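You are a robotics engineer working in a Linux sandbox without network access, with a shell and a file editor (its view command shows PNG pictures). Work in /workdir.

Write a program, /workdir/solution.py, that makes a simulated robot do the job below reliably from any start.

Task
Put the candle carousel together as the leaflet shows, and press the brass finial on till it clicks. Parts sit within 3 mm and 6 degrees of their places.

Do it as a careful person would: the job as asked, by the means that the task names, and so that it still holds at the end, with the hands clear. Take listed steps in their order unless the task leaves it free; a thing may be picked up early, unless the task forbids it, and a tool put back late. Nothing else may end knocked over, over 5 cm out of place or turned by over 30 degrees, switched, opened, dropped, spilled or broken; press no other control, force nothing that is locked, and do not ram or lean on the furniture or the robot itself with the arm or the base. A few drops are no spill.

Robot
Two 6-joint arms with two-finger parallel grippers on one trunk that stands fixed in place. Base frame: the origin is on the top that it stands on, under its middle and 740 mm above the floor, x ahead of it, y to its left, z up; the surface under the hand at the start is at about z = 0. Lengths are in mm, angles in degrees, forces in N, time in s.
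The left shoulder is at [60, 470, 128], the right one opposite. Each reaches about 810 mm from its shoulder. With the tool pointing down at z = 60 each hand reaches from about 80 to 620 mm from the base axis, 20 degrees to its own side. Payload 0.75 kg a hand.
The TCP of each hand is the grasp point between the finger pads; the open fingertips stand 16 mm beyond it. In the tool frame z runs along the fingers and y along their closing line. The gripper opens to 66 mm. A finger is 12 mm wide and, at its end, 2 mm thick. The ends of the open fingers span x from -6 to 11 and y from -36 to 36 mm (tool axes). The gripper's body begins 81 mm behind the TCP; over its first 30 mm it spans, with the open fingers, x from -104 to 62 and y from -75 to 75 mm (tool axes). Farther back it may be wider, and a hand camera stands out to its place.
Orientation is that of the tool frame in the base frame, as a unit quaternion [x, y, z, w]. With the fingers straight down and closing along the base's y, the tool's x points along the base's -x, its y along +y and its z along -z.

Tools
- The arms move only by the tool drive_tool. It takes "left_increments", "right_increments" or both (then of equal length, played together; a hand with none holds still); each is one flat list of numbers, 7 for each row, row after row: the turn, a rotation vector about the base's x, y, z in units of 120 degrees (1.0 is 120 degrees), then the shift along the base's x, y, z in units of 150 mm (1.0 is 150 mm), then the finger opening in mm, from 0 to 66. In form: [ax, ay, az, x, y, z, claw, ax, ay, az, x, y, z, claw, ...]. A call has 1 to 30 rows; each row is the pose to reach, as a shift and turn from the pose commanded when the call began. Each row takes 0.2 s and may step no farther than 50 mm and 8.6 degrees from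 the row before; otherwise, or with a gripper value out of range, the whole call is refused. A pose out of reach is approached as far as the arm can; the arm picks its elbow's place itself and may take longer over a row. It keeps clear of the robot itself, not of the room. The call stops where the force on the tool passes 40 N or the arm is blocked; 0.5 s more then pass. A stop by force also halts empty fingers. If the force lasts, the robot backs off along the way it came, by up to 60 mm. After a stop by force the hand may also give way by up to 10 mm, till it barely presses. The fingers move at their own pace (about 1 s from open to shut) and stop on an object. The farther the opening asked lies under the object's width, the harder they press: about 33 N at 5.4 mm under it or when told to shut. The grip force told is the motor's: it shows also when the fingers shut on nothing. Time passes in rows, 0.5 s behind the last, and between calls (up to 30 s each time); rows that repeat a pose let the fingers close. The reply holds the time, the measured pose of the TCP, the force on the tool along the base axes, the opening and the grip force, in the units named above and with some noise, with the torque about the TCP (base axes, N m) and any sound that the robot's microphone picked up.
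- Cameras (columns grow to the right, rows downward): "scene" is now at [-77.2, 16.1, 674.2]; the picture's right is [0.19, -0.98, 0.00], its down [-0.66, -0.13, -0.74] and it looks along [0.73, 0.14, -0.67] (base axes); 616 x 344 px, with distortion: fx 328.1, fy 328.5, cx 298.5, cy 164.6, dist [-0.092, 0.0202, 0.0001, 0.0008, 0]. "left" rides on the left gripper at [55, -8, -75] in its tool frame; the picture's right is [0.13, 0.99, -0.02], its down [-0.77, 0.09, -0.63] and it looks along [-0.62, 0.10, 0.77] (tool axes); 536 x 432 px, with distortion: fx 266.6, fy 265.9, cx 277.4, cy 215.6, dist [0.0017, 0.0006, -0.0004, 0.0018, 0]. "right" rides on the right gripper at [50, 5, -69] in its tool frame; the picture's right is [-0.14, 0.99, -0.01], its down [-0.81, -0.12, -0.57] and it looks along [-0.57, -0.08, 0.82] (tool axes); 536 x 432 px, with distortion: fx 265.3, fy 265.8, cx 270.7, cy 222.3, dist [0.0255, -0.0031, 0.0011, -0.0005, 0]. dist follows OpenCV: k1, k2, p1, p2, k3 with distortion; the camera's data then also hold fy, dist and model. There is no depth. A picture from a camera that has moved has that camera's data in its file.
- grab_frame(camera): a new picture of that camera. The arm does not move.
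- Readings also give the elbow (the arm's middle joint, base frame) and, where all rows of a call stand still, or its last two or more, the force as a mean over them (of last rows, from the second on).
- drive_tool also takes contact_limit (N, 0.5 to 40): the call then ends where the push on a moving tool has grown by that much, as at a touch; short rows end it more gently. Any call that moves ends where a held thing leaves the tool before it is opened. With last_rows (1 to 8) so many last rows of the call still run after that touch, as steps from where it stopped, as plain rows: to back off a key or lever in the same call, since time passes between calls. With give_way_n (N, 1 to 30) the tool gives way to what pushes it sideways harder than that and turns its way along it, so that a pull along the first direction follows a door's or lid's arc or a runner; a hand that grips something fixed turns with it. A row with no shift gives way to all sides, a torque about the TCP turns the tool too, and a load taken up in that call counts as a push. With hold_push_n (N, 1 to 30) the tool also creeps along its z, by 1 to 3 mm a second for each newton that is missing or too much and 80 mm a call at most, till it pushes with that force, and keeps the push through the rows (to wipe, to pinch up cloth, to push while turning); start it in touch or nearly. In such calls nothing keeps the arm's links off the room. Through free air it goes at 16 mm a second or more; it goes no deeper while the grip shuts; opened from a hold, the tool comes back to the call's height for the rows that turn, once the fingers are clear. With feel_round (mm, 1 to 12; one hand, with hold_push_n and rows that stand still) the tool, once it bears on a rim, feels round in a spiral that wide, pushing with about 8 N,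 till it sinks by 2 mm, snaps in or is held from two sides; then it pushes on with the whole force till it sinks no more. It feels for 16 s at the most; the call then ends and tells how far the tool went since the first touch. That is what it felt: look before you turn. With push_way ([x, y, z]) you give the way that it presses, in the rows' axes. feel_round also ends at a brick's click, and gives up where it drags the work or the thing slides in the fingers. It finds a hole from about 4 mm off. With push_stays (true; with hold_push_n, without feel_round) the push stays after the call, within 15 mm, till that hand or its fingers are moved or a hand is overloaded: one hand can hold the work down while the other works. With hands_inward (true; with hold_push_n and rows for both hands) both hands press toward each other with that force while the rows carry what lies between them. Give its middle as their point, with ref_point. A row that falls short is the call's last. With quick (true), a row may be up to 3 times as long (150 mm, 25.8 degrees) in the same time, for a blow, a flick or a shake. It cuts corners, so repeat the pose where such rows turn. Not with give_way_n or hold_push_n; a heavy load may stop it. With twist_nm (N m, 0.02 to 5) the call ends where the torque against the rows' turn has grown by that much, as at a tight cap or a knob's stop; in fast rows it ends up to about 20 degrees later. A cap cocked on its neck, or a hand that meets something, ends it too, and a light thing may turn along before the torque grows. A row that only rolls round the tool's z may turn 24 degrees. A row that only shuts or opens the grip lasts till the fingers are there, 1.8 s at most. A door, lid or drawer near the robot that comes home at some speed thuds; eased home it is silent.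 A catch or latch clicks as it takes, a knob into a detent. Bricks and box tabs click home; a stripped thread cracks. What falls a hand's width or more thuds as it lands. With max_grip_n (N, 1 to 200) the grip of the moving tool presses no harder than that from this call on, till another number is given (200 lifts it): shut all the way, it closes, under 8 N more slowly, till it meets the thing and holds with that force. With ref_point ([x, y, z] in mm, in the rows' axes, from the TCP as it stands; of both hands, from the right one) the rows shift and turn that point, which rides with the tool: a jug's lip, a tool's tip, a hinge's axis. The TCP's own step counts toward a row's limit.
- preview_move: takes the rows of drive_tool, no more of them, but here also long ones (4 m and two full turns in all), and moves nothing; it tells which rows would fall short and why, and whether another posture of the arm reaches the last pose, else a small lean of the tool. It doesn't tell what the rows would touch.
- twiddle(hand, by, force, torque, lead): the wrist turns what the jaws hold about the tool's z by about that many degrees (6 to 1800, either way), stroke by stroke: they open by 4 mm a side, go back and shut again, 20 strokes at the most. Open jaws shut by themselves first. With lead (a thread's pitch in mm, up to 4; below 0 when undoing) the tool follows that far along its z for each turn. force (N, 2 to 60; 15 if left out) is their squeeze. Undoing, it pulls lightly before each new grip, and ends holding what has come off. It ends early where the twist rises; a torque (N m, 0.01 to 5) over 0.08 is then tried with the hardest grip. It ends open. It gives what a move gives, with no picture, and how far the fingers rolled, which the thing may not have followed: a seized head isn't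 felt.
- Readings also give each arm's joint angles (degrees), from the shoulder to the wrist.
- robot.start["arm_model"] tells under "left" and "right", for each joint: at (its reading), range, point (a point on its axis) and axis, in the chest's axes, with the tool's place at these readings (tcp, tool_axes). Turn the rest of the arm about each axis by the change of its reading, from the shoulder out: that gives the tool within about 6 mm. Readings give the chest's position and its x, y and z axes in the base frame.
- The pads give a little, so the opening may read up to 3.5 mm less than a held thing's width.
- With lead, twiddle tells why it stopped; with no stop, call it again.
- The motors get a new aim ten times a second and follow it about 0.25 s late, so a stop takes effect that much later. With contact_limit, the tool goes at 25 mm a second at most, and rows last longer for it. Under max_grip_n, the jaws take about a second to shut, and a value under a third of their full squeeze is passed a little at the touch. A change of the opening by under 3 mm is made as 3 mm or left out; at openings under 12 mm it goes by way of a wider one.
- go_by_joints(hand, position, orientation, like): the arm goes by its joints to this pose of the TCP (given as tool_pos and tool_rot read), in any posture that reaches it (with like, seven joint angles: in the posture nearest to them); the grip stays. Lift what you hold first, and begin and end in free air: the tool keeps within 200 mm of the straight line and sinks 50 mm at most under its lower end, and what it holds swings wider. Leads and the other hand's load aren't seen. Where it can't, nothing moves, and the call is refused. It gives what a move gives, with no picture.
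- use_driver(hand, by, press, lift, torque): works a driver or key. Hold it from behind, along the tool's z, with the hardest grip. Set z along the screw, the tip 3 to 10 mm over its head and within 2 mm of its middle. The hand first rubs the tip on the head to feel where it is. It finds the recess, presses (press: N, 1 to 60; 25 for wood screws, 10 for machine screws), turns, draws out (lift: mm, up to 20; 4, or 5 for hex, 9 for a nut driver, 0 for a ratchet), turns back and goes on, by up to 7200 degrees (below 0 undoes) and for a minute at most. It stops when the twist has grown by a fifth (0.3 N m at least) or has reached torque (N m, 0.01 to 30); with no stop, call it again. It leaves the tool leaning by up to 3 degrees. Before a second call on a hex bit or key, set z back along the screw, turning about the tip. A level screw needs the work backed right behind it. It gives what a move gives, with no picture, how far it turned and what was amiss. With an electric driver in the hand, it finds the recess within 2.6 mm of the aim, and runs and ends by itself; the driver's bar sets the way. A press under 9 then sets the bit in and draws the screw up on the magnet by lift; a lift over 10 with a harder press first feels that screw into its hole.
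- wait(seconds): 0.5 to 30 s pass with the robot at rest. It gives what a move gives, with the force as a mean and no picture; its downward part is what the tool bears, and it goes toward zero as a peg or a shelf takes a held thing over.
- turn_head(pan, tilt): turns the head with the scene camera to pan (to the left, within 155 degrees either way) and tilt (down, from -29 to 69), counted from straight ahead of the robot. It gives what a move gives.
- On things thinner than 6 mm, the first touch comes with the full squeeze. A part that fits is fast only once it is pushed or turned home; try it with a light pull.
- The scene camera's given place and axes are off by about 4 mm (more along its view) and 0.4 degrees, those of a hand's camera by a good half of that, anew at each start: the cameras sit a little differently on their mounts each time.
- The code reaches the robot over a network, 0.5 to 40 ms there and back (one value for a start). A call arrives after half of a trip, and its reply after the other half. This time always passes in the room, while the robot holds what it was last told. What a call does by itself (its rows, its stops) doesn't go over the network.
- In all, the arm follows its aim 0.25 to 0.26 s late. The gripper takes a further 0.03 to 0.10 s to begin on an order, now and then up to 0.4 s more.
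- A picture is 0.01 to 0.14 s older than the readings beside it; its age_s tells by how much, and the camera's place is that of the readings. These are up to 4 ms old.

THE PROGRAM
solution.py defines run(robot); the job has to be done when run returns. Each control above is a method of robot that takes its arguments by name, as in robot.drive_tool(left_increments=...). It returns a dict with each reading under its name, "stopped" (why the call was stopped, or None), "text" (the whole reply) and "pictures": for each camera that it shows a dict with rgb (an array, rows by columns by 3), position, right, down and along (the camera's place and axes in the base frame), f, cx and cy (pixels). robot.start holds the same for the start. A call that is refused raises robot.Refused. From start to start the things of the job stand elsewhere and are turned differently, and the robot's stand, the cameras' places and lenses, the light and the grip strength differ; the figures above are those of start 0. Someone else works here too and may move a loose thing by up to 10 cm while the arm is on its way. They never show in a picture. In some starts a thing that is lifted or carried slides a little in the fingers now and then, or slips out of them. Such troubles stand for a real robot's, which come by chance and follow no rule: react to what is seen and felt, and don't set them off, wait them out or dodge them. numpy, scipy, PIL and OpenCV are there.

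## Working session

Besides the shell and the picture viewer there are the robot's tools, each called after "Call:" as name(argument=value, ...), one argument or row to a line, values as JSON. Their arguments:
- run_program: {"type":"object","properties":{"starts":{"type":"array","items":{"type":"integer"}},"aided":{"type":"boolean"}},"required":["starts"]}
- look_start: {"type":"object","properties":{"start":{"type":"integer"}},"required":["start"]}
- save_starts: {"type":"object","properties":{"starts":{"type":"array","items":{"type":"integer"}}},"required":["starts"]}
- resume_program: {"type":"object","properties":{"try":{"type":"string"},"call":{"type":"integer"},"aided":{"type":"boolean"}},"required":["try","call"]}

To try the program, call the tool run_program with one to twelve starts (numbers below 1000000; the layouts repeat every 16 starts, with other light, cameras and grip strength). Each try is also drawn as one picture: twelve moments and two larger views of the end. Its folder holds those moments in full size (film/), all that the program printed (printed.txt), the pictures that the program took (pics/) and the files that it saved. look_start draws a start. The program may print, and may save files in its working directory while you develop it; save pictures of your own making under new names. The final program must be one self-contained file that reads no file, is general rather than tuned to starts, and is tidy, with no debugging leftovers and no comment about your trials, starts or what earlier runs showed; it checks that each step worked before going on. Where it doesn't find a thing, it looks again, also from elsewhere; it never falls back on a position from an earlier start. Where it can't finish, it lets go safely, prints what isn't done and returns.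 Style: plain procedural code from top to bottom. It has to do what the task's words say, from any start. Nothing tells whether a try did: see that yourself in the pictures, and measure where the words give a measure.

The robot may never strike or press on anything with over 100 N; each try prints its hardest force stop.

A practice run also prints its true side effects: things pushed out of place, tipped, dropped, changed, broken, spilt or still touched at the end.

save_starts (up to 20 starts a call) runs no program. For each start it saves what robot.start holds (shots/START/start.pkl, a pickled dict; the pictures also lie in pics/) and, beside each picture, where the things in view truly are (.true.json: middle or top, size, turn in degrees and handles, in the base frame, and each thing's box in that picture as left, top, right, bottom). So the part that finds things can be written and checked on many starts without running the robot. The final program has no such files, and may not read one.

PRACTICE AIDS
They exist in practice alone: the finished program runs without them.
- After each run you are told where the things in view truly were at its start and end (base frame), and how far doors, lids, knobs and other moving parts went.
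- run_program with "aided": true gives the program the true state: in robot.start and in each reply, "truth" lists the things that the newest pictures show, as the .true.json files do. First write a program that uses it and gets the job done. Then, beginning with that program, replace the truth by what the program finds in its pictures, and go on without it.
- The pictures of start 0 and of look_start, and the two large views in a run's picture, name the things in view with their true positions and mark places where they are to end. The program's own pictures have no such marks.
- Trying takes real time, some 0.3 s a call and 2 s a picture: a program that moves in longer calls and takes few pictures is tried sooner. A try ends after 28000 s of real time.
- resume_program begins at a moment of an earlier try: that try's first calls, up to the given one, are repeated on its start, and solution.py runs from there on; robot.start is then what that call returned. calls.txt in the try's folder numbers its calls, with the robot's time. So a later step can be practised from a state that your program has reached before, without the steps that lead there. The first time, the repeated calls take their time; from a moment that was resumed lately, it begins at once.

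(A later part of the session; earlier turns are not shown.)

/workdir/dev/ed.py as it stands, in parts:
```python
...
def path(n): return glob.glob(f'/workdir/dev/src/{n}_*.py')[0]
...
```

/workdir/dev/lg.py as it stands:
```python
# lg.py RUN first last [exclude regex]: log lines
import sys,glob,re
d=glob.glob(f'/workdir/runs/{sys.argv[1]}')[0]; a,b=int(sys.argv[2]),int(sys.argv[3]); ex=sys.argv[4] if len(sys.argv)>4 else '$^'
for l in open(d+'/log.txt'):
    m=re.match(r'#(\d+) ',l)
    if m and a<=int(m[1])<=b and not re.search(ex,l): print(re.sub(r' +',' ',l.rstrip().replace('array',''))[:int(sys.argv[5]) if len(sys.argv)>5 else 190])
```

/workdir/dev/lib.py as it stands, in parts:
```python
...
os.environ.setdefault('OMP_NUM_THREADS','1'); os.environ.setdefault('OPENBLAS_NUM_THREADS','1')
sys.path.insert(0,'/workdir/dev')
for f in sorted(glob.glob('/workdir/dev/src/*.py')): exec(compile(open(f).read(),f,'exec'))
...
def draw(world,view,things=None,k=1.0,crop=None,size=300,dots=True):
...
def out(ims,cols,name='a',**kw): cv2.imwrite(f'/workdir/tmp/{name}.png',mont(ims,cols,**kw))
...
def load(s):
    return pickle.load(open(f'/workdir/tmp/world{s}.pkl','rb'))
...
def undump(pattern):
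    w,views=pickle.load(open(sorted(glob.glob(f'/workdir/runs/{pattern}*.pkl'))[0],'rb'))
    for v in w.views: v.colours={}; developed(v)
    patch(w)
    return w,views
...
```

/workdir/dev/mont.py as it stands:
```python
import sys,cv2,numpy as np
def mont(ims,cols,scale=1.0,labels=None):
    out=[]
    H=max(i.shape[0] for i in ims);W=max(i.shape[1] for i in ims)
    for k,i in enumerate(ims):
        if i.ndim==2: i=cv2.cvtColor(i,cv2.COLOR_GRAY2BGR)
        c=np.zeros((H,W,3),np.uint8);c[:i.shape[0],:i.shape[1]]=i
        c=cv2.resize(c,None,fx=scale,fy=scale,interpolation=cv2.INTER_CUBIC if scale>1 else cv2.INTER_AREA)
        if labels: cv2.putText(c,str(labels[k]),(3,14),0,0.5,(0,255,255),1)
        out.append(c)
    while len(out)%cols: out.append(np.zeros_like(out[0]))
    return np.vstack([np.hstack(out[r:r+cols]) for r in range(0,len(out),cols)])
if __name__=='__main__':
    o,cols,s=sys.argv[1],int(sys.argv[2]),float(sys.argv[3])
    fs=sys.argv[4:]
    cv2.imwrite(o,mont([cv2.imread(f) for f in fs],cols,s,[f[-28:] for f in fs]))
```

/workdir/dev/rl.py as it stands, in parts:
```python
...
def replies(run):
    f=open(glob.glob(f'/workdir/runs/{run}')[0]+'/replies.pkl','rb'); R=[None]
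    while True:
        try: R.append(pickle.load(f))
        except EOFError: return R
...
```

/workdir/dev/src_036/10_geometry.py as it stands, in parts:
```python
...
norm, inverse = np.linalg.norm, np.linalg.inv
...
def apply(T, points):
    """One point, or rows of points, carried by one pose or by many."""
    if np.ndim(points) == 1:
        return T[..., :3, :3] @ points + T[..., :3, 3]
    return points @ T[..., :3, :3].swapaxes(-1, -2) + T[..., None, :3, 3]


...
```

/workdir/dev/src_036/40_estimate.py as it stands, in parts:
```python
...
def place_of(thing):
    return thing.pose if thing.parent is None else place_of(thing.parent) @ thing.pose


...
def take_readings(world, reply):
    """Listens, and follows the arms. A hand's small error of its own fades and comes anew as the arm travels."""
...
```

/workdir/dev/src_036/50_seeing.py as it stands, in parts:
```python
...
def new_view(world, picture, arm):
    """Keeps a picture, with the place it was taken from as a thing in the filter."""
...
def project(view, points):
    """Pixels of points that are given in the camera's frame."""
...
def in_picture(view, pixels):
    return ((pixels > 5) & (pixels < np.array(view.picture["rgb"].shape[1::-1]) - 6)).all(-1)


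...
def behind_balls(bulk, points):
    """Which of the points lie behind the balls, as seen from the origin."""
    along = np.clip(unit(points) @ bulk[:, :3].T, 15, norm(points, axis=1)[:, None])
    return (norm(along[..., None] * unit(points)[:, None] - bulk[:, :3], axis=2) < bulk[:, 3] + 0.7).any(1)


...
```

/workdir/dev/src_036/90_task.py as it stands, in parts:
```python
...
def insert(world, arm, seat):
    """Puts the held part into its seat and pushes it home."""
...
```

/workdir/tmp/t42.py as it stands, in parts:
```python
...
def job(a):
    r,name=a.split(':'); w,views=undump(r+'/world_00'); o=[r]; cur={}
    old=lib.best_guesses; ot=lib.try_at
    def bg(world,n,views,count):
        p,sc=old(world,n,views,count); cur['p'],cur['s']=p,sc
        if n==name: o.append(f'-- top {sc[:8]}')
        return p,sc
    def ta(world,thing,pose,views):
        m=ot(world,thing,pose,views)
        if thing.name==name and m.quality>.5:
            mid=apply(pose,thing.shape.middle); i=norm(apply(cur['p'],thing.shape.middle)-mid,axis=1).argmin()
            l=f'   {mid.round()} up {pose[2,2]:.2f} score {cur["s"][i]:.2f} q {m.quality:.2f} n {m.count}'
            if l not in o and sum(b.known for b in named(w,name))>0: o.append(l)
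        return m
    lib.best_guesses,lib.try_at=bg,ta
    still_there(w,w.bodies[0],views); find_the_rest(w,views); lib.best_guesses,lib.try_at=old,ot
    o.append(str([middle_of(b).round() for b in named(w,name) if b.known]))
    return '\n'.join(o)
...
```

View /workdir/tmp/a.png

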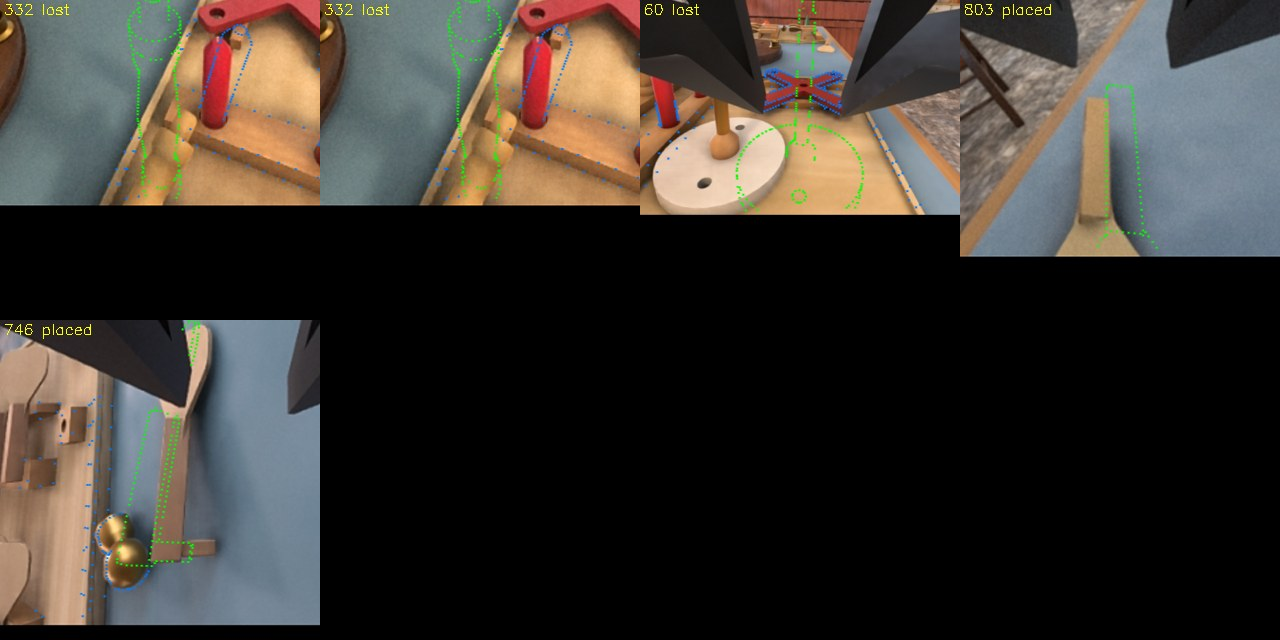

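```bash
cd /workdir; grep -E "PICK|find (pillar|candle) |TURN" runs/036_start189/log.txt | grep -v tray | head -22 | tr -s ' ' | cut -c1-140; ls runs/036_start189/pics | head -4; ls runs/036_start189/pics | wc -l; cat dev/replay.py | head -60
```

```text
#53 find candle [ 502. -276. 36.] 1.00 0.74 134 1.06
#53 find candle [ 502. -334. 33.] 1.00 0.74 155 1.05
#53 find candle [ 503. -390. 37.] 0.99 0.70 157 1.00
#53 find pillar [ 441. -278. 65.] 1.00 0.68 311 1.32
#53 find pillar [ 441. -334. 65.] 1.00 0.64 506 1.26
#53 find pillar [ 441. -391. 65.] 1.00 0.63 443 1.24
#53 find pillar [ 462. -215. 64.] 0.98 0.65 415 1.21
#53 find candle [ 504. -225. 45.] 0.98 0.64 124 0.86
#53 PICK spindle right [ 621. -371. 4.] 0.17 [ -2. 47. 53. 37. 83. -98.] tilt 36.00 [ 0. 0. 66.4] 35.11 13.10 32.00
#96 PICK tree left [650. 419. -4.] 1.05 [-17. 43. 70. 47. 58. -90.] tilt 42.00 [ 0. -0. 35.06] 50.64 15.65 32.00
#134 TURN base -60.79 [-25. 35.] 12.21 [('left', array([-47., 33., 83., 2., 33., -3.]), array([-34., 55., 42., -29., 75., 78.])), ('right', 
#153 PICK toadstool left [601. 460. -4.] 0.03 [-0. 28. 90. -3. 38. 4.] tilt 24.00 [ 0. -0. 36.58] 52.34 13.52 32.00
#193 PICK pillar right [ 441. -390. 5.] 0.21 [ -4. 29. 89. 30. 92. -138.] tilt 42.00 [-0. 0. 61.12] 42.68 13.19 32.00
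#235 PICK pillar right [ 441. -334. 5.] 0.30 [ 7. 29. 85. 25. 92. -138.] tilt 36.00 [-0. -0. 61.1] 42.67 11.13 31.94
#328 PICK pillar right [ 462. -207. 4.] 0.58 [ 35. 8. 107. -5. 35. 9.] tilt 30.00 [ -0. -0. 107.] 42.67 13.22 32.00
#353 find pillar [ 422. -206. 23.] 0.42 0.58 338 1.11
#353 PICK pillar right [ 441. -277. 5.] 0.61 [ 26. -1. 118. 6. 33. -11.] tilt 30.00 [ 0. 0. 107.04] 42.67 13.30 32.00
#396 PICK pillar right [ 369. -191. -1.] 4.48 [29. 47. 55. 7. 99. 46.] tilt 48.00 [ -0. -0. 107.02] 42.67 9.04 32.00
#436 PICK candle right [ 502. -218. 13.] 0.04 [ 30. 36. 70. -2. 78. 121.] tilt 12.00 [ 0. -0. 39.77] 39.35 13.34 32.00
#443 PICK candle right [ 503. -277. 5.] 0.05 [25. 23. 94. -3. 52. 14.] tilt 12.00 [ 0. -0. 39.77] 39.35 12.71 32.00
#494 PICK candle right [ 502. -391. 5.] 0.13 [ 0. 36. 76. 22. 89. -135.] tilt 30.00 [-0. 0. 39.76] 39.35 13.24 32.00
#538 PICK candle right [ 503. -334. 4.] 2.62 [13. 36. 70. 9. 89. 32.] tilt 18.00 [ 0. 0. 53.] 39.35 13.25 32.00
000_left.json
000_left.png
000_right.json
000_right.png
552
# replay.py RUN [last call]: re-runs the run's own solution.py on its recorded replies; dumps world at fetch/deliver/lead/snapshots into RUN/w/
import os; os.environ['OMP_NUM_THREADS']=os.environ['OPENBLAS_NUM_THREADS']='1'
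import sys,pickle,glob,cv2,numpy as np,types
cv2.setNumThreads(1)
d=glob.glob(f'/workdir/runs/{sys.argv[1]}')[0]; last=int(sys.argv[2]) if len(sys.argv)>2 else 99999
f=open(d+'/replies.pkl','rb'); R=[]
while True:
    try: R.append(pickle.load(f))
    except EOFError: break
os.makedirs(d+'/w',exist_ok=True); os.chdir(d+'/w')
class Refused(Exception): pass
n=0; off=0
P=sorted((p for p in glob.glob(d+'/pics/*.png') if '/000_' not in p),key=lambda p:int(p.split('/')[-1].split('_')[0]))
def call(name):
    def c(**kw):
        global n,off
        if n>=min(last,len(R)): print('done',n); sys.exit()
        nm,k,r=R[n]; n+=1
        if nm!=name: print('DIVERGED',n,nm,name); sys.exit()
        for key in k:
            if not isinstance(k[key],str) and (np.shape(k[key])!=np.shape(kw.get(key)) or not np.allclose(k[key],kw[key],atol=.02)):
                off+=1
                if off<4: print('differs',n,key)
        if isinstance(r,str): raise Refused(r)
        if name=='grab_frame':
            cam=kw['camera']; p=P.pop(0); assert cam in p.split('/')[-1]; r['pictures'][cam].update(rgb=cv2.imread(p)[...,::-1].copy(),file=p)
        return r
    return c
robot=types.SimpleNamespace(start={},Refused=Refused,**{k:call(k) for k in('drive_tool','go_by_joints','grab_frame','wait','turn_head')})
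g={'__name__':'sol'}; exec(compile(open(d+'/solution.py').read(),'sol','exec'),g)
def dump(world,tag,views=(),part=None):
    r,world.robot=world.robot,None; rep,world.reply=world.reply,None
    keep=[(v.light,v.grain,v.colours,v.picture) for v in world.views]; sh={k:dict(vars(s)) for k,s in world.shapes.items()}; lens=[a.lens.picture for a in world.arms]
    slim=lambda p:{k:x for k,x in p.items() if k!='rgb'}
    for v in world.views: v.light=v.grain=v.colours=None; v.picture=slim(v.picture)
    for a in world.arms: a.lens.picture=slim(a.lens.picture)
    for s in world.shapes.values(): vars(s).clear()
    world.subject=part
    pickle.dump((world,list(views)),open(f'{n:04d}_{tag}_{part.name if part else ""}.pkl','wb')); world.robot,world.reply=r,rep
    for v,k in zip(world.views,keep): v.light,v.grain,v.colours,v.picture=k
    for a,p in zip(world.arms,lens): a.lens.picture=p
    for k,s in world.shapes.items(): vars(s).update(sh[k])
g['snapshot']=dump; g['dump']=lambda w,tag,views=():dump(w,tag+'0',views)
cp=g['checkpoint']; g['checkpoint']=lambda w:(cp(w),dump(w,'step'))
g['run'](robot); print('finished',n,'differences',off)
```

```bash
cd /workdir && cat > dev/spot.py <<'E'
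# spot.py RUN x,y,z radius first last [n]: crops of a place from the run's pictures (poses from the first survey's calibration)
import sys; sys.path.insert(0,'/workdir/dev')
from lib import *
run=sys.argv[1]; P=np.array(sys.argv[2].split(','),float); rad,a,b=map(int,sys.argv[3:6]); N=int(sys.argv[6]) if len(sys.argv)>6 else 18
d=f'/workdir/runs/{run}'; w,_=undump(run+'/world_00'); f=open(d+'/replies.pkl','rb'); ims=[]
F=sorted((p for p in glob.glob(d+'/pics/*.png') if '/000_' not in p),key=lambda p:int(p.split('/')[-1].split('_')[0]))
for n in range(1,b+1):
    try: nm,kw,r=pickle.load(f)
    except EOFError: break
    if isinstance(r,str): continue
    if nm!='grab_frame': last=r; continue
    file=F.pop(0)
    if n<a: continue
    take_readings(w,last); arm=next((x for x in w.arms if x.name==kw['camera']),None); pic=r['pictures'][kw['camera']]; pic['rgb']=cv2.imread(file)[...,::-1].copy(); v=new_view(w,pic,arm)
    Q=apply(inverse(place_of(v)),P)
    if Q[2]>0 and in_picture(v,project(v,Q)) and not behind_balls(v.robot,Q[None])[0]:
        im=draw(w,v,crop=(P,rad),size=210,dots=False); cv2.putText(im,f'{n} {kw["camera"]}',(3,14),0,.5,(0,255,255),1); ims.append(im)
print(len(ims)); out([ims[i] for i in sorted(set(np.linspace(0,len(ims)-1,N).round().astype(int)))],6)
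E
python3 dev/spot.py 036_start189 470,-215,55 90 30 332 24
```

```text
33
```

View /workdir/tmp/a.png

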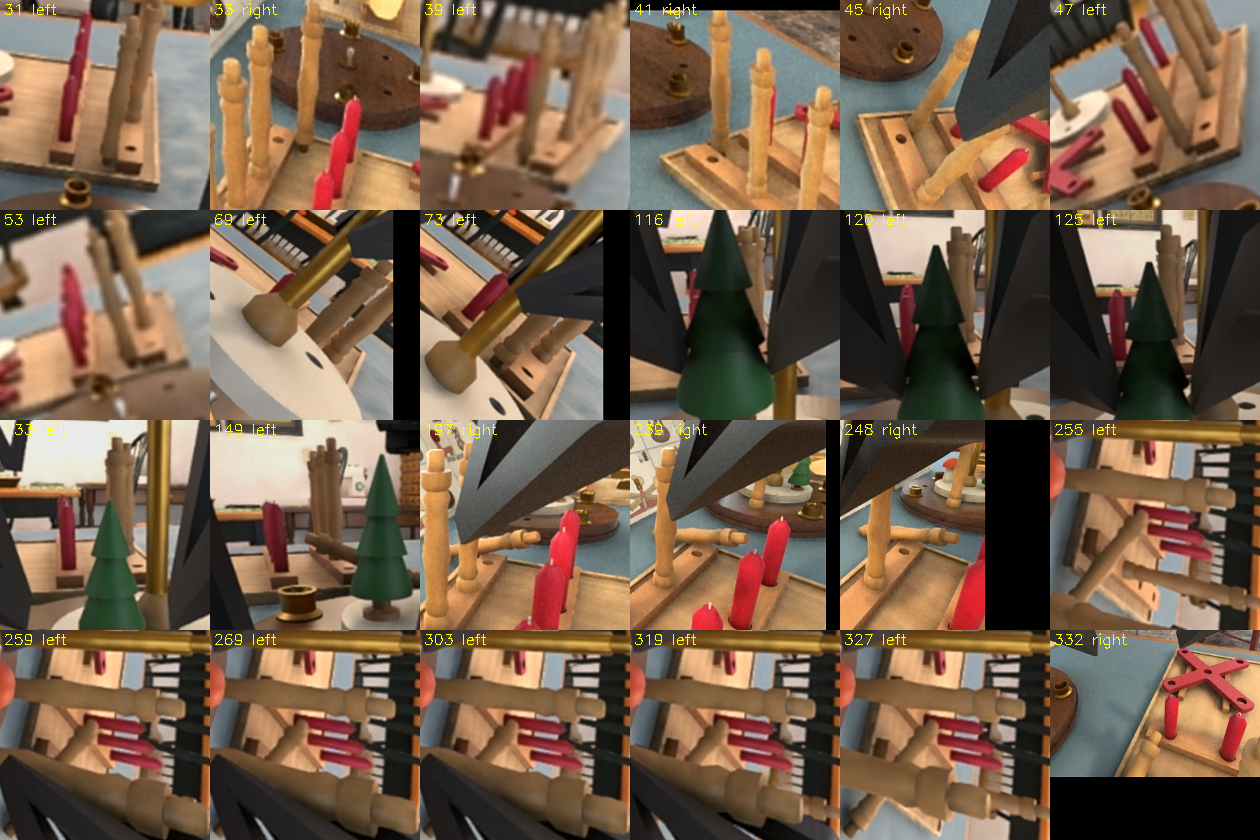

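```bash
cd /workdir && rm -rf runs/036_start*/.link
```

```text
(no output)
```

Call:
run_program(
  starts=[247,228,205,206,207,208,220,201],
)

```text
start 247: the program ran to its end; ended at 1856 s after 1243 calls; force stops 0; side effects: none; picture: runs/037_start247/film.png
truly, at the start (base frame, mm): carousel base middle [475.0, 95.0, 15.0], turned 85.0 degrees; turned pillar middle [391.0, -282.0, 65.0], turned 92.0 degrees; little candle middle [455.0, -279.0, 36.0], turned 92.0 degrees; turned pillar middle [389.0, -224.0, 65.0], turned 92.0 degrees; little candle middle [452.0, -221.0, 36.0], turned 92.0 degrees; turned pillar middle [387.0, -165.0, 65.0], turned 92.0 degrees; little candle middle [450.0, -163.0, 36.0], turned 92.0 degrees; turned pillar middle [384.0, -107.0, 65.0], turned 92.0 degrees; little candle middle [427.0, -94.0, 36.0], turned 45.0 degrees; spindle turntable middle [575.0, -253.0, 75.0], turned 92.0 degrees; top cross middle [570.0, -126.0, 15.0], turned 92.0 degrees; little fir tree middle [320.0, 450.0, 36.0], turned -95.0 degrees; toadstool middle [440.0, 452.0, 27.0], turned -45.0 degrees; vane hub middle [421.0, 568.0, 2.0], turned 46.0 degrees; carousel vane middle [411.0, 266.0, 22.0], turned -172.0 degrees; carousel vane middle [403.0, 326.0, 22.0], turned -172.0 degrees
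truly, at the end (base frame, mm): carousel base middle [391.0, 52.0, 15.0], turned -32.0 degrees; turned pillar middle [454.0, 66.0, 68.0], turned -108.0 degrees; little candle middle [435.0, 123.0, 54.0], turned -175.0 degrees; turned pillar middle [376.0, 115.0, 68.0], turned -126.0 degrees; little candle middle [347.0, -20.0, 54.0], turned 83.0 degrees; turned pillar middle [406.0, -11.0, 68.0], turned 129.0 degrees; little candle middle [463.0, 8.0, 54.0], turned 60.0 degrees; turned pillar middle [329.0, 37.0, 68.0], turned 58.0 degrees; little candle middle [320.0, 96.0, 54.0], turned -54.0 degrees; spindle turntable middle [391.0, 52.0, 93.0], turned 103.0 degrees; top cross middle [391.0, 52.0, 123.0], turned 58.0 degrees; little fir tree middle [398.0, 23.0, 55.0], turned 137.0 degrees; toadstool middle [384.0, 81.0, 47.0], turned 76.0 degrees; vane hub middle [391.0, 52.0, 148.0], turned -120.0 degrees; carousel vane middle [359.0, -3.0, 157.0], turned -120.0 degrees; carousel vane middle [327.0, 52.0, 157.0], turned 180.0 degrees
Looking again, as the vane is not where it was.
The carousel is complete, with the finial pressed home.

start 228: the program ran to its end; ended at 1947 s after 1247 calls; force stops 1, the hardest at 50 N; side effects: none; picture: runs/037_start228/film.png
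truly, at the start (base frame, mm): carousel base middle [469.0, -103.0, 21.0], turned 76.0 degrees; turned pillar middle [361.0, -460.0, 72.0], turned 87.0 degrees; little candle middle [425.0, -463.0, 42.0], turned 87.0 degrees; turned pillar middle [364.0, -400.0, 72.0], turned 87.0 degrees; little candle middle [428.0, -404.0, 42.0], turned 87.0 degrees; turned pillar middle [367.0, -340.0, 72.0], turned 87.0 degrees; little candle middle [432.0, -344.0, 42.0], turned 87.0 degrees; turned pillar middle [370.0, -281.0, 72.0], turned 87.0 degrees; little candle middle [435.0, -284.0, 42.0], turned 87.0 degrees; spindle turntable middle [551.0, -448.0, 82.0], turned 87.0 degrees; top cross middle [558.0, -319.0, 21.0], turned 87.0 degrees; little fir tree middle [437.0, 377.0, 34.0], turned -142.0 degrees; toadstool middle [375.0, 377.0, 25.0], turned -137.0 degrees; vane hub middle [528.0, 365.0, 7.0], turned -75.0 degrees; carousel vane middle [508.0, 59.0, 27.0], turned 19.0 degrees; carousel vane middle [455.0, 134.0, 27.0], turned -178.0 degrees
truly, at the end (base frame, mm): carousel base middle [423.0, -92.0, 21.0], turned 50.0 degrees; turned pillar middle [357.0, -98.0, 75.0], turned 0.0 degrees; little candle middle [477.0, -25.0, 60.0], turned -8.0 degrees; turned pillar middle [488.0, -86.0, 75.0], turned 76.0 degrees; little candle middle [357.0, -37.0, 60.0], turned 72.0 degrees; turned pillar middle [417.0, -26.0, 75.0], turned -169.0 degrees; little candle middle [368.0, -158.0, 60.0], turned -126.0 degrees; turned pillar middle [429.0, -157.0, 75.0], turned -55.0 degrees; little candle middle [489.0, -146.0, 60.0], turned -136.0 degrees; spindle turntable middle [423.0, -92.0, 100.0], turned 10.0 degrees; top cross middle [423.0, -92.0, 131.0], turned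 -40.0 degrees; little fir tree middle [453.0, -86.0, 61.0], turned -12.0 degrees; toadstool middle [392.0, -97.0, 53.0], turned 70.0 degrees; vane hub middle [423.0, -92.0, 157.0], turned -126.0 degrees; carousel vane middle [396.0, -32.0, 165.0], turned 114.0 degrees; carousel vane middle [488.0, -99.0, 165.0], turned -6.0 degrees
Starting over, as a move stopped short: stopped (right hand): the force on the tool passed its limit at 50 N (the readings are from after the stop); the commanded pose is now the measured one.
The carousel is complete, with the finial pressed home.

start 205: the program ran to its end; ended at 2204 s after 1055 calls; force stops 0; side effects: carousel pillar1 on the floor; picture: runs/037_start205/film.png
truly, at the start (base frame, mm): carousel base middle [467.0, -42.0, 16.0], turned 99.0 degrees; turned pillar middle [434.0, -395.0, 64.0], turned 89.0 degrees; little candle middle [496.0, -396.0, 36.0], turned 89.0 degrees; turned pillar middle [435.0, -338.0, 64.0], turned 89.0 degrees; little candle middle [496.0, -339.0, 36.0], turned 89.0 degrees; turned pillar middle [435.0, -282.0, 64.0], turned 89.0 degrees; little candle middle [497.0, -282.0, 36.0], turned 89.0 degrees; turned pillar middle [456.0, -212.0, 63.0], turned 127.0 degrees; spindle turntable middle [614.0, -376.0, 74.0], turned 89.0 degrees; top cross middle [616.0, -253.0, 16.0], turned 89.0 degrees; little fir tree middle [650.0, 412.0, 28.0], turned 77.0 degrees; toadstool middle [601.0, 455.0, 20.0], turned -70.0 degrees; vane hub middle [509.0, 448.0, 2.0], turned 25.0 degrees; carousel vane middle [456.0, 159.0, 22.0], turned -15.0 degrees; carousel vane middle [453.0, 218.0, 22.0], turned -177.0 degrees; carousel vane middle [450.0, 277.0, 22.0],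 turned -177.0 degrees
truly, at the end (base frame, mm): carousel base middle [452.0, -12.0, 16.0], turned 49.0 degrees; turned pillar middle [515.0, -8.0, 67.0], turned -4.0 degrees; little candle middle [494.0, -396.0, 36.0], turned 90.0 degrees; little candle middle [494.0, -339.0, 36.0], turned 90.0 degrees; turned pillar middle [457.0, -75.0, 67.0], turned 79.0 degrees; little candle middle [495.0, -282.0, 36.0], turned 90.0 degrees; turned pillar middle [470.0, -277.0, 10.0], turned 2.0 degrees; little candle middle [495.0, -225.0, 36.0], turned 137.0 degrees; spindle turntable middle [453.0, -12.0, 91.0], turned 28.0 degrees; top cross middle [606.0, -236.0, 16.0], turned 57.0 degrees; little fir tree middle [478.0, 2.0, 54.0], turned -100.0 degrees; toadstool middle [427.0, -26.0, 46.0], turned -93.0 degrees; vane hub middle [509.0, 448.0, 2.0], turned 25.0 degrees; carousel vane middle [456.0, 159.0, 22.0], turned -15.0 degrees; carousel vane middle [453.0, 218.0, 22.0], turned -177.0 degrees; carousel vane middle [450.0, 277.0, 22.0], turned -177.0 degrees
Looking again, as the spindle is not seen in the hand.
Looking again, as the spindle is not seen in the hand.
Looking again, as the spindle is not seen in the hand.
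Looking again, as the tree did not go into its seat.
Looking again, as the pillar is not where it was.
Looking again, as the pillar is not where it was.
Looking again, as no grip reaches the pillar.
Looking again, as the pillar is not where it was.
Looking again, as the fingers missed the pillar.
Looking again, as the pillar is not where it was.
Looking again, as the pillar is not where it was.
Looking again, as the pillar is not where it was.
Looking again, as the pillar is not where it was.
Not fitted: pillar, pillar, candle, candle, candle, candle, cross, hub, vane, vane, vane, vane, vane, vane, finial.

start 206: the program ran to its end; ended at 1831 s after 1203 calls; force stops 0; side effects: none; picture: runs/037_start206/film.png
truly, at the start (base frame, mm): carousel base middle [429.0, 7.0, 16.0], turned 95.0 degrees; turned pillar middle [422.0, -358.0, 66.0], turned 94.0 degrees; little candle middle [485.0, -354.0, 37.0], turned 94.0 degrees; turned pillar middle [418.0, -300.0, 66.0], turned 94.0 degrees; little candle middle [481.0, -296.0, 37.0], turned 94.0 degrees; turned pillar middle [414.0, -241.0, 66.0], turned 94.0 degrees; little candle middle [477.0, -237.0, 37.0], turned 94.0 degrees; turned pillar middle [410.0, -183.0, 66.0], turned -15.0 degrees; little candle middle [451.0, -183.0, 37.0], turned -152.0 degrees; spindle turntable middle [605.0, -325.0, 76.0], turned 94.0 degrees; top cross middle [597.0, -198.0, 16.0], turned 94.0 degrees; toadstool middle [392.0, 372.0, 18.0], turned -75.0 degrees; vane hub middle [319.0, 457.0, 2.0], turned -171.0 degrees; carousel vane middle [428.0, 192.0, 22.0], turned -172.0 degrees; carousel vane middle [420.0, 252.0, 22.0], turned -172.0 degrees; carousel vane middle [411.0, 312.0,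 22.0], turned -172.0 degrees
truly, at the end (base frame, mm): carousel base middle [428.0, -1.0, 16.0], turned 149.0 degrees; turned pillar middle [491.0, 15.0, 69.0], turned 87.0 degrees; little candle middle [356.0, 42.0, 54.0], turned -132.0 degrees; turned pillar middle [365.0, -17.0, 69.0], turned 64.0 degrees; little candle middle [385.0, -73.0, 54.0], turned 142.0 degrees; turned pillar middle [411.0, 61.0, 69.0], turned -135.0 degrees; little candle middle [471.0, 71.0, 55.0], turned -69.0 degrees; turned pillar middle [444.0, -64.0, 69.0], turned -163.0 degrees; little candle middle [500.0, -44.0, 54.0], turned -32.0 degrees; spindle turntable middle [428.0, -1.0, 94.0], turned 96.0 degrees; top cross middle [428.0, -1.0, 124.0], turned 59.0 degrees; little fir tree middle [431.0, -32.0, 56.0], turned 79.0 degrees; toadstool middle [424.0, 29.0, 48.0], turned -138.0 degrees; vane hub middle [428.0, -1.0, 149.0], turned -175.0 degrees; carousel vane middle [455.0, 57.0, 158.0], turned 65.0 degrees; carousel vane middle [400.0, -60.0, 158.0], turned -115.0 degrees
Looking again, as the vane is not where it was put.
The carousel is complete, with the finial pressed home.

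start 207: the program ran to its end; ended at 1676 s after 1164 calls; force stops 0; side effects: none; picture: runs/037_start207/film.png
truly, at the start (base frame, mm): carousel base middle [462.0, -2.0, 16.0], turned 106.0 degrees; turned pillar middle [346.0, -344.0, 64.0], turned 86.0 degrees; little candle middle [406.0, -349.0, 36.0], turned 86.0 degrees; turned pillar middle [350.0, -289.0, 64.0], turned 86.0 degrees; little candle middle [410.0, -293.0, 36.0], turned 86.0 degrees; turned pillar middle [354.0, -234.0, 64.0], turned 86.0 degrees; little candle middle [414.0, -238.0, 36.0], turned 86.0 degrees; turned pillar middle [358.0, -178.0, 64.0], turned -28.0 degrees; little candle middle [400.0, -185.0, 36.0], turned -45.0 degrees; spindle turntable middle [523.0, -337.0, 73.0], turned 86.0 degrees; top cross middle [532.0, -217.0, 16.0], turned 86.0 degrees; little fir tree middle [440.0, 455.0, 28.0], turned 107.0 degrees; toadstool middle [383.0, 467.0, 20.0], turned 73.0 degrees; vane hub middle [511.0, 470.0, 3.0], turned -85.0 degrees; carousel vane middle [453.0, 205.0, 22.0], turned -179.0 degrees; carousel vane middle [452.0, 262.0, 22.0], turned -179.0 degrees
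truly, at the end (base frame, mm): carousel base middle [417.0, 1.0, 16.0], turned -144.0 degrees; turned pillar middle [357.0, 12.0, 66.0], turned 34.0 degrees; little candle middle [482.0, 47.0, 53.0], turned 124.0 degrees; turned pillar middle [478.0, -9.0, 66.0], turned -19.0 degrees; little candle middle [353.0, -46.0, 53.0], turned 11.0 degrees; turned pillar middle [407.0, -60.0, 66.0], turned -46.0 degrees; little candle middle [371.0, 66.0, 52.0], turned 133.0 degrees; turned pillar middle [427.0, 62.0, 66.0], turned -159.0 degrees; little candle middle [464.0, -63.0, 53.0], turned 44.0 degrees; spindle turntable middle [417.0, 1.0, 90.0], turned -31.0 degrees; top cross middle [417.0, 1.0, 119.0], turned 126.0 degrees; little fir tree middle [393.0, 16.0, 54.0], turned -5.0 degrees; toadstool middle [442.0, -14.0, 46.0], turned 50.0 degrees; vane hub middle [417.0, 1.0, 143.0], turned 64.0 degrees; carousel vane middle [391.0, -54.0, 151.0], turned -116.0 degrees; carousel vane middle [356.0, -3.0, 151.0], turned -176.0 degrees
The carousel is complete, with the finial pressed home.

start 208: the program ran to its end; ended at 1749 s after 1147 calls; force stops 0; side effects: none; picture: runs/037_start208/film.png
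truly, at the start (base frame, mm): carousel base middle [446.0, 33.0, 20.0], turned 76.0 degrees; turned pillar middle [379.0, -348.0, 68.0], turned 94.0 degrees; little candle middle [439.0, -344.0, 40.0], turned 94.0 degrees; turned pillar middle [375.0, -293.0, 68.0], turned 94.0 degrees; little candle middle [435.0, -288.0, 40.0], turned 94.0 degrees; turned pillar middle [371.0, -237.0, 68.0], turned 94.0 degrees; little candle middle [431.0, -233.0, 40.0], turned 94.0 degrees; turned pillar middle [367.0, -182.0, 68.0], turned 94.0 degrees; little candle middle [427.0, -177.0, 40.0], turned -101.0 degrees; spindle turntable middle [553.0, -315.0, 77.0], turned 94.0 degrees; top cross middle [544.0, -195.0, 20.0], turned 94.0 degrees; little fir tree middle [462.0, 463.0, 32.0], turned 28.0 degrees; toadstool middle [418.0, 491.0, 24.0], turned 0.0 degrees; vane hub middle [637.0, 465.0, 7.0], turned -41.0 degrees; carousel vane middle [444.0, 209.0, 26.0], turned 177.0 degrees; carousel vane middle [447.0, 266.0, 26.0], turned 177.0 degrees
truly, at the end (base frame, mm): carousel base middle [413.0, 0.0, 20.0], turned -31.0 degrees; turned pillar middle [473.0, 15.0, 71.0], turned -110.0 degrees; little candle middle [455.0, 69.0, 57.0], turned -129.0 degrees; turned pillar middle [399.0, 60.0, 71.0], turned -121.0 degrees; little candle middle [481.0, -41.0, 57.0], turned 53.0 degrees; turned pillar middle [428.0, -60.0, 71.0], turned -58.0 degrees; little candle middle [345.0, 42.0, 57.0], turned 32.0 degrees; turned pillar middle [354.0, -14.0, 71.0], turned 122.0 degrees; little candle middle [372.0, -68.0, 57.0], turned -99.0 degrees; spindle turntable middle [413.0, 0.0, 94.0], turned -66.0 degrees; top cross middle [413.0, 0.0, 123.0], turned 59.0 degrees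; little fir tree middle [425.0, -26.0, 58.0], turned 175.0 degrees; toadstool middle [401.0, 26.0, 50.0], turned 128.0 degrees; vane hub middle [413.0, 0.0, 147.0], turned -178.0 degrees; carousel vane middle [442.0, 55.0, 155.0], turned 62.0 degrees; carousel vane middle [475.0, 3.0, 155.0], turned 2.0 degrees
The carousel is complete, with the finial pressed home.

start 220: the program ran to its end; ended at 1876 s after 1266 calls; force stops 0; side effects: none; picture: runs/037_start220/film.png
truly, at the start (base frame, mm): carousel base middle [437.0, 17.0, 14.0], turned 99.0 degrees; turned pillar middle [422.0, -344.0, 64.0], turned 91.0 degrees; little candle middle [485.0, -343.0, 35.0], turned 91.0 degrees; turned pillar middle [421.0, -286.0, 64.0], turned 91.0 degrees; little candle middle [484.0, -285.0, 35.0], turned 91.0 degrees; turned pillar middle [420.0, -228.0, 64.0], turned 91.0 degrees; little candle middle [483.0, -227.0, 35.0], turned 91.0 degrees; turned pillar middle [420.0, -169.0, 64.0], turned -151.0 degrees; little candle middle [483.0, -168.0, 35.0], turned 108.0 degrees; spindle turntable middle [606.0, -320.0, 74.0], turned 91.0 degrees; top cross middle [604.0, -194.0, 14.0], turned 91.0 degrees; little fir tree middle [412.0, 490.0, 26.0], turned 42.0 degrees; toadstool middle [337.0, 463.0, 18.0], turned 147.0 degrees; vane hub middle [501.0, 507.0, 0.0], turned -8.0 degrees; carousel vane middle [643.0, 157.0, 0.0], turned 1.0 degrees; carousel vane middle [436.0, 277.0, 20.0], turned -117.0 degrees
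truly, at the end (base frame, mm): carousel base middle [426.0, 5.0, 14.0], turned -163.0 degrees; turned pillar middle [456.0, 63.0, 67.0], turned 115.0 degrees; little candle middle [346.0, -20.0, 52.0], turned 108.0 degrees; turned pillar middle [396.0, -51.0, 67.0], turned 99.0 degrees; little candle middle [451.0, -75.0, 52.0], turned -167.0 degrees; turned pillar middle [483.0, -25.0, 67.0], turned 137.0 degrees; turned pillar middle [369.0, 36.0, 67.0], turned 35.0 degrees; little candle middle [402.0, 85.0, 52.0], turned -17.0 degrees; spindle turntable middle [426.0, 5.0, 91.0], turned 139.0 degrees; top cross middle [426.0, 6.0, 122.0], turned 107.0 degrees; little fir tree middle [404.0, 25.0, 54.0], turned -97.0 degrees; toadstool middle [449.0, -14.0, 45.0], turned 134.0 degrees; vane hub middle [426.0, 6.0, 147.0], turned 1.0 degrees; carousel vane middle [362.0, 4.0, 155.0], turned -179.0 degrees; carousel vane middle [395.0, -51.0, 155.0], turned -119.0 degrees; carousel vane middle [393.0, 61.0, 155.0], turned 121.0 degrees
The carousel is complete, with the finial pressed home.

start 201: the program ran to its end; ended at 1870 s after 1284 calls; force stops 0; side effects: none; picture: runs/037_start201/film.png
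truly, at the start (base frame, mm): carousel base middle [391.0, 91.0, 15.0], turned 93.0 degrees; turned pillar middle [375.0, -296.0, 65.0], turned 91.0 degrees; little candle middle [438.0, -294.0, 36.0], turned 91.0 degrees; turned pillar middle [374.0, -237.0, 65.0], turned 91.0 degrees; little candle middle [437.0, -236.0, 36.0], turned 91.0 degrees; turned pillar middle [372.0, -178.0, 65.0], turned 91.0 degrees; little candle middle [436.0, -177.0, 36.0], turned 91.0 degrees; turned pillar middle [371.0, -120.0, 65.0], turned 91.0 degrees; little candle middle [435.0, -118.0, 36.0], turned 89.0 degrees; spindle turntable middle [560.0, -270.0, 75.0], turned 91.0 degrees; top cross middle [557.0, -143.0, 15.0], turned 91.0 degrees; little fir tree middle [506.0, 532.0, 27.0], turned 176.0 degrees; toadstool middle [550.0, 539.0, 19.0], turned -165.0 degrees; vane hub middle [277.0, 522.0, 1.0], turned -21.0 degrees; carousel vane middle [373.0, 260.0, 21.0], turned -177.0 degrees; carousel vane middle [370.0, 320.0, 21.0], turned -177.0 degrees
truly, at the end (base frame, mm): carousel base middle [387.0, 43.0, 15.0], turned 147.0 degrees; turned pillar middle [450.0, 57.0, 68.0], turned 57.0 degrees; little candle middle [316.0, 89.0, 53.0], turned 1.0 degrees; turned pillar middle [373.0, 107.0, 68.0], turned -132.0 degrees; little candle middle [433.0, 113.0, 53.0], turned -72.0 degrees; turned pillar middle [400.0, -20.0, 68.0], turned -101.0 degrees; little candle middle [341.0, -27.0, 53.0], turned 117.0 degrees; turned pillar middle [323.0, 29.0, 68.0], turned -97.0 degrees; little candle middle [457.0, -3.0, 53.0], turned -169.0 degrees; spindle turntable middle [387.0, 43.0, 93.0], turned -87.0 degrees; top cross middle [387.0, 43.0, 123.0], turned 57.0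 degrees; little fir tree middle [388.0, 12.0, 55.0], turned -80.0 degrees; toadstool middle [385.0, 73.0, 46.0], turned 134.0 degrees; vane hub middle [386.0, 43.0, 148.0], turned 123.0 degrees; carousel vane middle [322.0, 39.0, 157.0], turned -177.0 degrees; carousel vane middle [351.0, 97.0, 157.0], turned 123.0 degrees
The carousel is complete, with the finial pressed home.
```

```bash
cd /workdir; python3 dev/lg.py 037_start205 0 125 'track .* tray|settle|still (pillar|candle|vane|hub|cross|tree|toad|finial)|twin|swing' 130 | head -90
```

```text
#7 find base [447. -48. 11.] 1.00 0.59 274 1.27
#7 find leaflet [236. -1. 88.] 1.00 0.87 351 1.89
#9 track fingers True 0.91 101 [-0. 0. 0. 0. -0. 0.]
#9 track base True 0.79 338 [ 1.29 2.96 -5.93 -0. 0. -0.03]
#11 track base True 0.81 328 [ 1.72 0.58 -1.78 0. -0.01 -0.24]
#13 track base True 0.85 313 [-0.33 0.45 0.47 0. 0. -0.06]
#16 track fingers True 0.86 104 [ 0. 0. 0. 0. -0. -0.]
#16 track base True 0.71 295 [-2.53 0.52 -0.3 0. 0. -0.19]
#18 track base True 0.82 320 [-0.16 1.19 0.32 0. -0. -0.02]
#20 track base True 0.87 322 [0.11 0.02 0.07 0. 0. 0.01]
#22 track base True 0.57 270 [-0.42 -0.07 0.05 -0. -0. -0.05]
#25 track base True 0.82 183 [-0.6 -0.33 0.23 0. -0. -0.09]
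#27 track base True 0.48 93 [ 0.08 -0.02 0.01 -0. -0. -0.03]
#29 track base False 0.00 0 [ 0. -0. -0. -0. 0. 0.]
#31 track base True 0.74 257 [ 0.08 0.39 0.52 -0. -0. 0.14]
#33 track base True 0.47 251 [-0.47 -0.01 0.26 -0. 0. -0.03]
#35 track base True 0.75 358 [-0.1 -0.02 -0.14 0. -0. -0.03]
#37 track base False 0.21 144 [ 0. -0. 0. -0. -0. -0.]
#39 track base True 0.61 306 [-0.02 -0.01 0.4 -0. -0. 0.01]
#41 track base True 0.81 287 [ 0.05 -0.03 -0.21 -0. -0. 0.01]
#44 track base True 0.53 165 [ 0.14 -0.1 -0.33 -0. -0. -0.01]
#46 track base False 0.05 10 [ 0. 0. 0. 0. 0. -0.]
#48 track base False 0.33 329 [ 0. 0. 0. 0. 0. -0.]
#51 track base True 0.72 325 [ 0.07 0.06 -0. 0. 0. -0. ]
#53 track base True 0.51 348 [ 0.16 0.13 -0.32 0. 0. -0. ]
#55 track base True 0.54 351 [ 0.02 -0.02 -0.06 0. 0. -0. ]
#55 still base 0.54 1381
#55 spin base 0.00 0.20 0.20
#55 find pillar tray [ 543. -307. 3.] 1.00 0.50 1426 1.16
#55 find vane tray [522. 253. 3.] 1.00 0.47 1345 1.13
#55 find spindle [ 616. -374. 26.] 1.00 0.78 921 1.12
#55 spin spindle 0.00 0.38 0.38
#55 find cross [ 618. -250. 16.] 1.00 0.84 1025 1.19
#55 find hub [509. 451. 0.] 1.00 0.84 523 1.19
#55 spin hub 0.00 0.33 0.33
#55 find toadstool [600. 459. 26.] 0.99 0.79 131 1.06
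#55 find tree [650. 415. 22.] 1.00 0.57 235 1.02
#55 find candle [ 499. -337. 37.] 1.00 0.77 154 1.13
#55 find candle [ 499. -393. 37.] 0.99 0.72 120 1.08
#55 find pillar [ 436. -394. 66.] 1.00 0.61 366 1.18
#55 find pillar [ 437. -279. 66.] 1.00 0.65 321 1.12
#55 find pillar [ 438. -336. 66.] 1.00 0.56 361 1.01
#55 find vane [447. 278. 24.] 0.99 0.81 452 1.16
#55 find vane [585. 286. 23.] 0.99 0.77 487 1.10
#55 find vane [451. 218. 23.] 0.99 0.81 410 1.10
#55 find vane [591. 170. 25.] 1.00 0.77 431 1.09
#55 find vane [457. 162. 27.] 0.98 0.73 511 1.03
#55 find vane [662. 100. 5.] 0.81 0.70 378 1.00
#55 find finial [593. 352. 23.] 0.99 0.72 140 1.23
#55 spin spindle 0.00 0.38 0.38
#55 spin hub 0.00 0.33 0.33
#55 find candle [ 501. -223. 36.] 1.00 0.76 138 1.05
#55 find candle [ 500. -280. 34.] 1.00 0.74 111 0.92
#55 spin spindle 0.00 0.38 0.38
#55 spin hub 0.00 0.33 0.33
#55 hunch pillar [ 458.9 -208.38 52.44]
#60 track base True 0.79 238 [-0. 0.02 0.01 -0. -0. -0. ]
#62 track base True 0.67 294 [ 0.01 0.03 -0.03 0. -0. -0. ]
#65 track base True 0.87 169 [ 0.01 0.02 -0.07 0. -0. 0. ]
#65 spin spindle -2.00 0.08 0.08
#65 spin hub 0.00 0.02 0.02
#65 find pillar [ 458. -209. 66.] 1.00 0.62 423 1.17
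#65 spin spindle 0.00 0.08 0.08
#65 spin hub 0.00 0.01 0.01
#65 spin spindle 0.00 0.08 0.08
#65 spin hub 0.00 0.01 0.01
#65 closer [np.float64(242.0), np.float64(239.0), np.float64(250.0)]
#65 === step 1 t 98.90 real 424 cpu 97 size 94.87 seated 0 unknown []
#65 PICK spindle right [ 617. -374. 4.] 0.17 [ -2. 47. 53. 36. 83. -98.] tilt 36.00 [ 0. -0. 66.41] 35.11 13.11 32.00
#69 track spindle True 0.86 293 [-1.71 -0.02 1.55 0.29 0.42 -0.14]
#70 glide right [ 0. 39. -15.] err [0.73 0.32 0.4 ] F [2.1, -0.5, 2.2]
#71 track spindle True 0.84 222 [ 0.47 -0.09 -0.13 0.05 -0.34 -0.13]
#72 glide right [-1. 5. -4.] err [0.51 0.08 1.49] F [7.0, -0.8, 1.1]
#73 line_up 1 [ 0.01 -0.4 1.32]
#74 gap 8.40 9.11
#75 glide right [ 0. 0. 22.] err [ 0.41 0.32 -2.82] F [-0.3, 0.2, -4.6]
#76 glide right [ 0. 0. 21.] err [-0.18 0.38 -3.73] F [-0.1, 0.3, -4.7]
#76 === step 2 t 123.20 real 449 cpu 101 size 94.87 seated 0 unknown []
#77 track spindle True 0.84 197 [ 0.01 -0. -0.04 0. 0.02 -0.37]
#77 PLACE spindle base [469. -40. 21.] 0.03 [48. 29. 83. -9. 33. 14.] 18.18 32.00
#79 still base 0.81 321
#79 spin base 0.00 0.25 0.25
#81 rows True err [ 0.03 0.11 0.71 -0.06 -0.58 -0.5 ]
#82 rows True err [-0.02 -2.4 -0.15 -0.16 -0.52 0.57]
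#84 still base 0.72 323
#84 spin base 0.00 0.12 0.12
#84 track spindle False 0.33 219 [ 0. -0. 0. 0. 0. -0.]
#84 TROUBLE the spindle is not seen in the hand
#84 === step 3 t 139.00 real 486 cpu 106 size 94.87 seated 0 unknown []
#86 rows True err [-0.03 0.44 -0.28 0.01 0.38 0.32]
```

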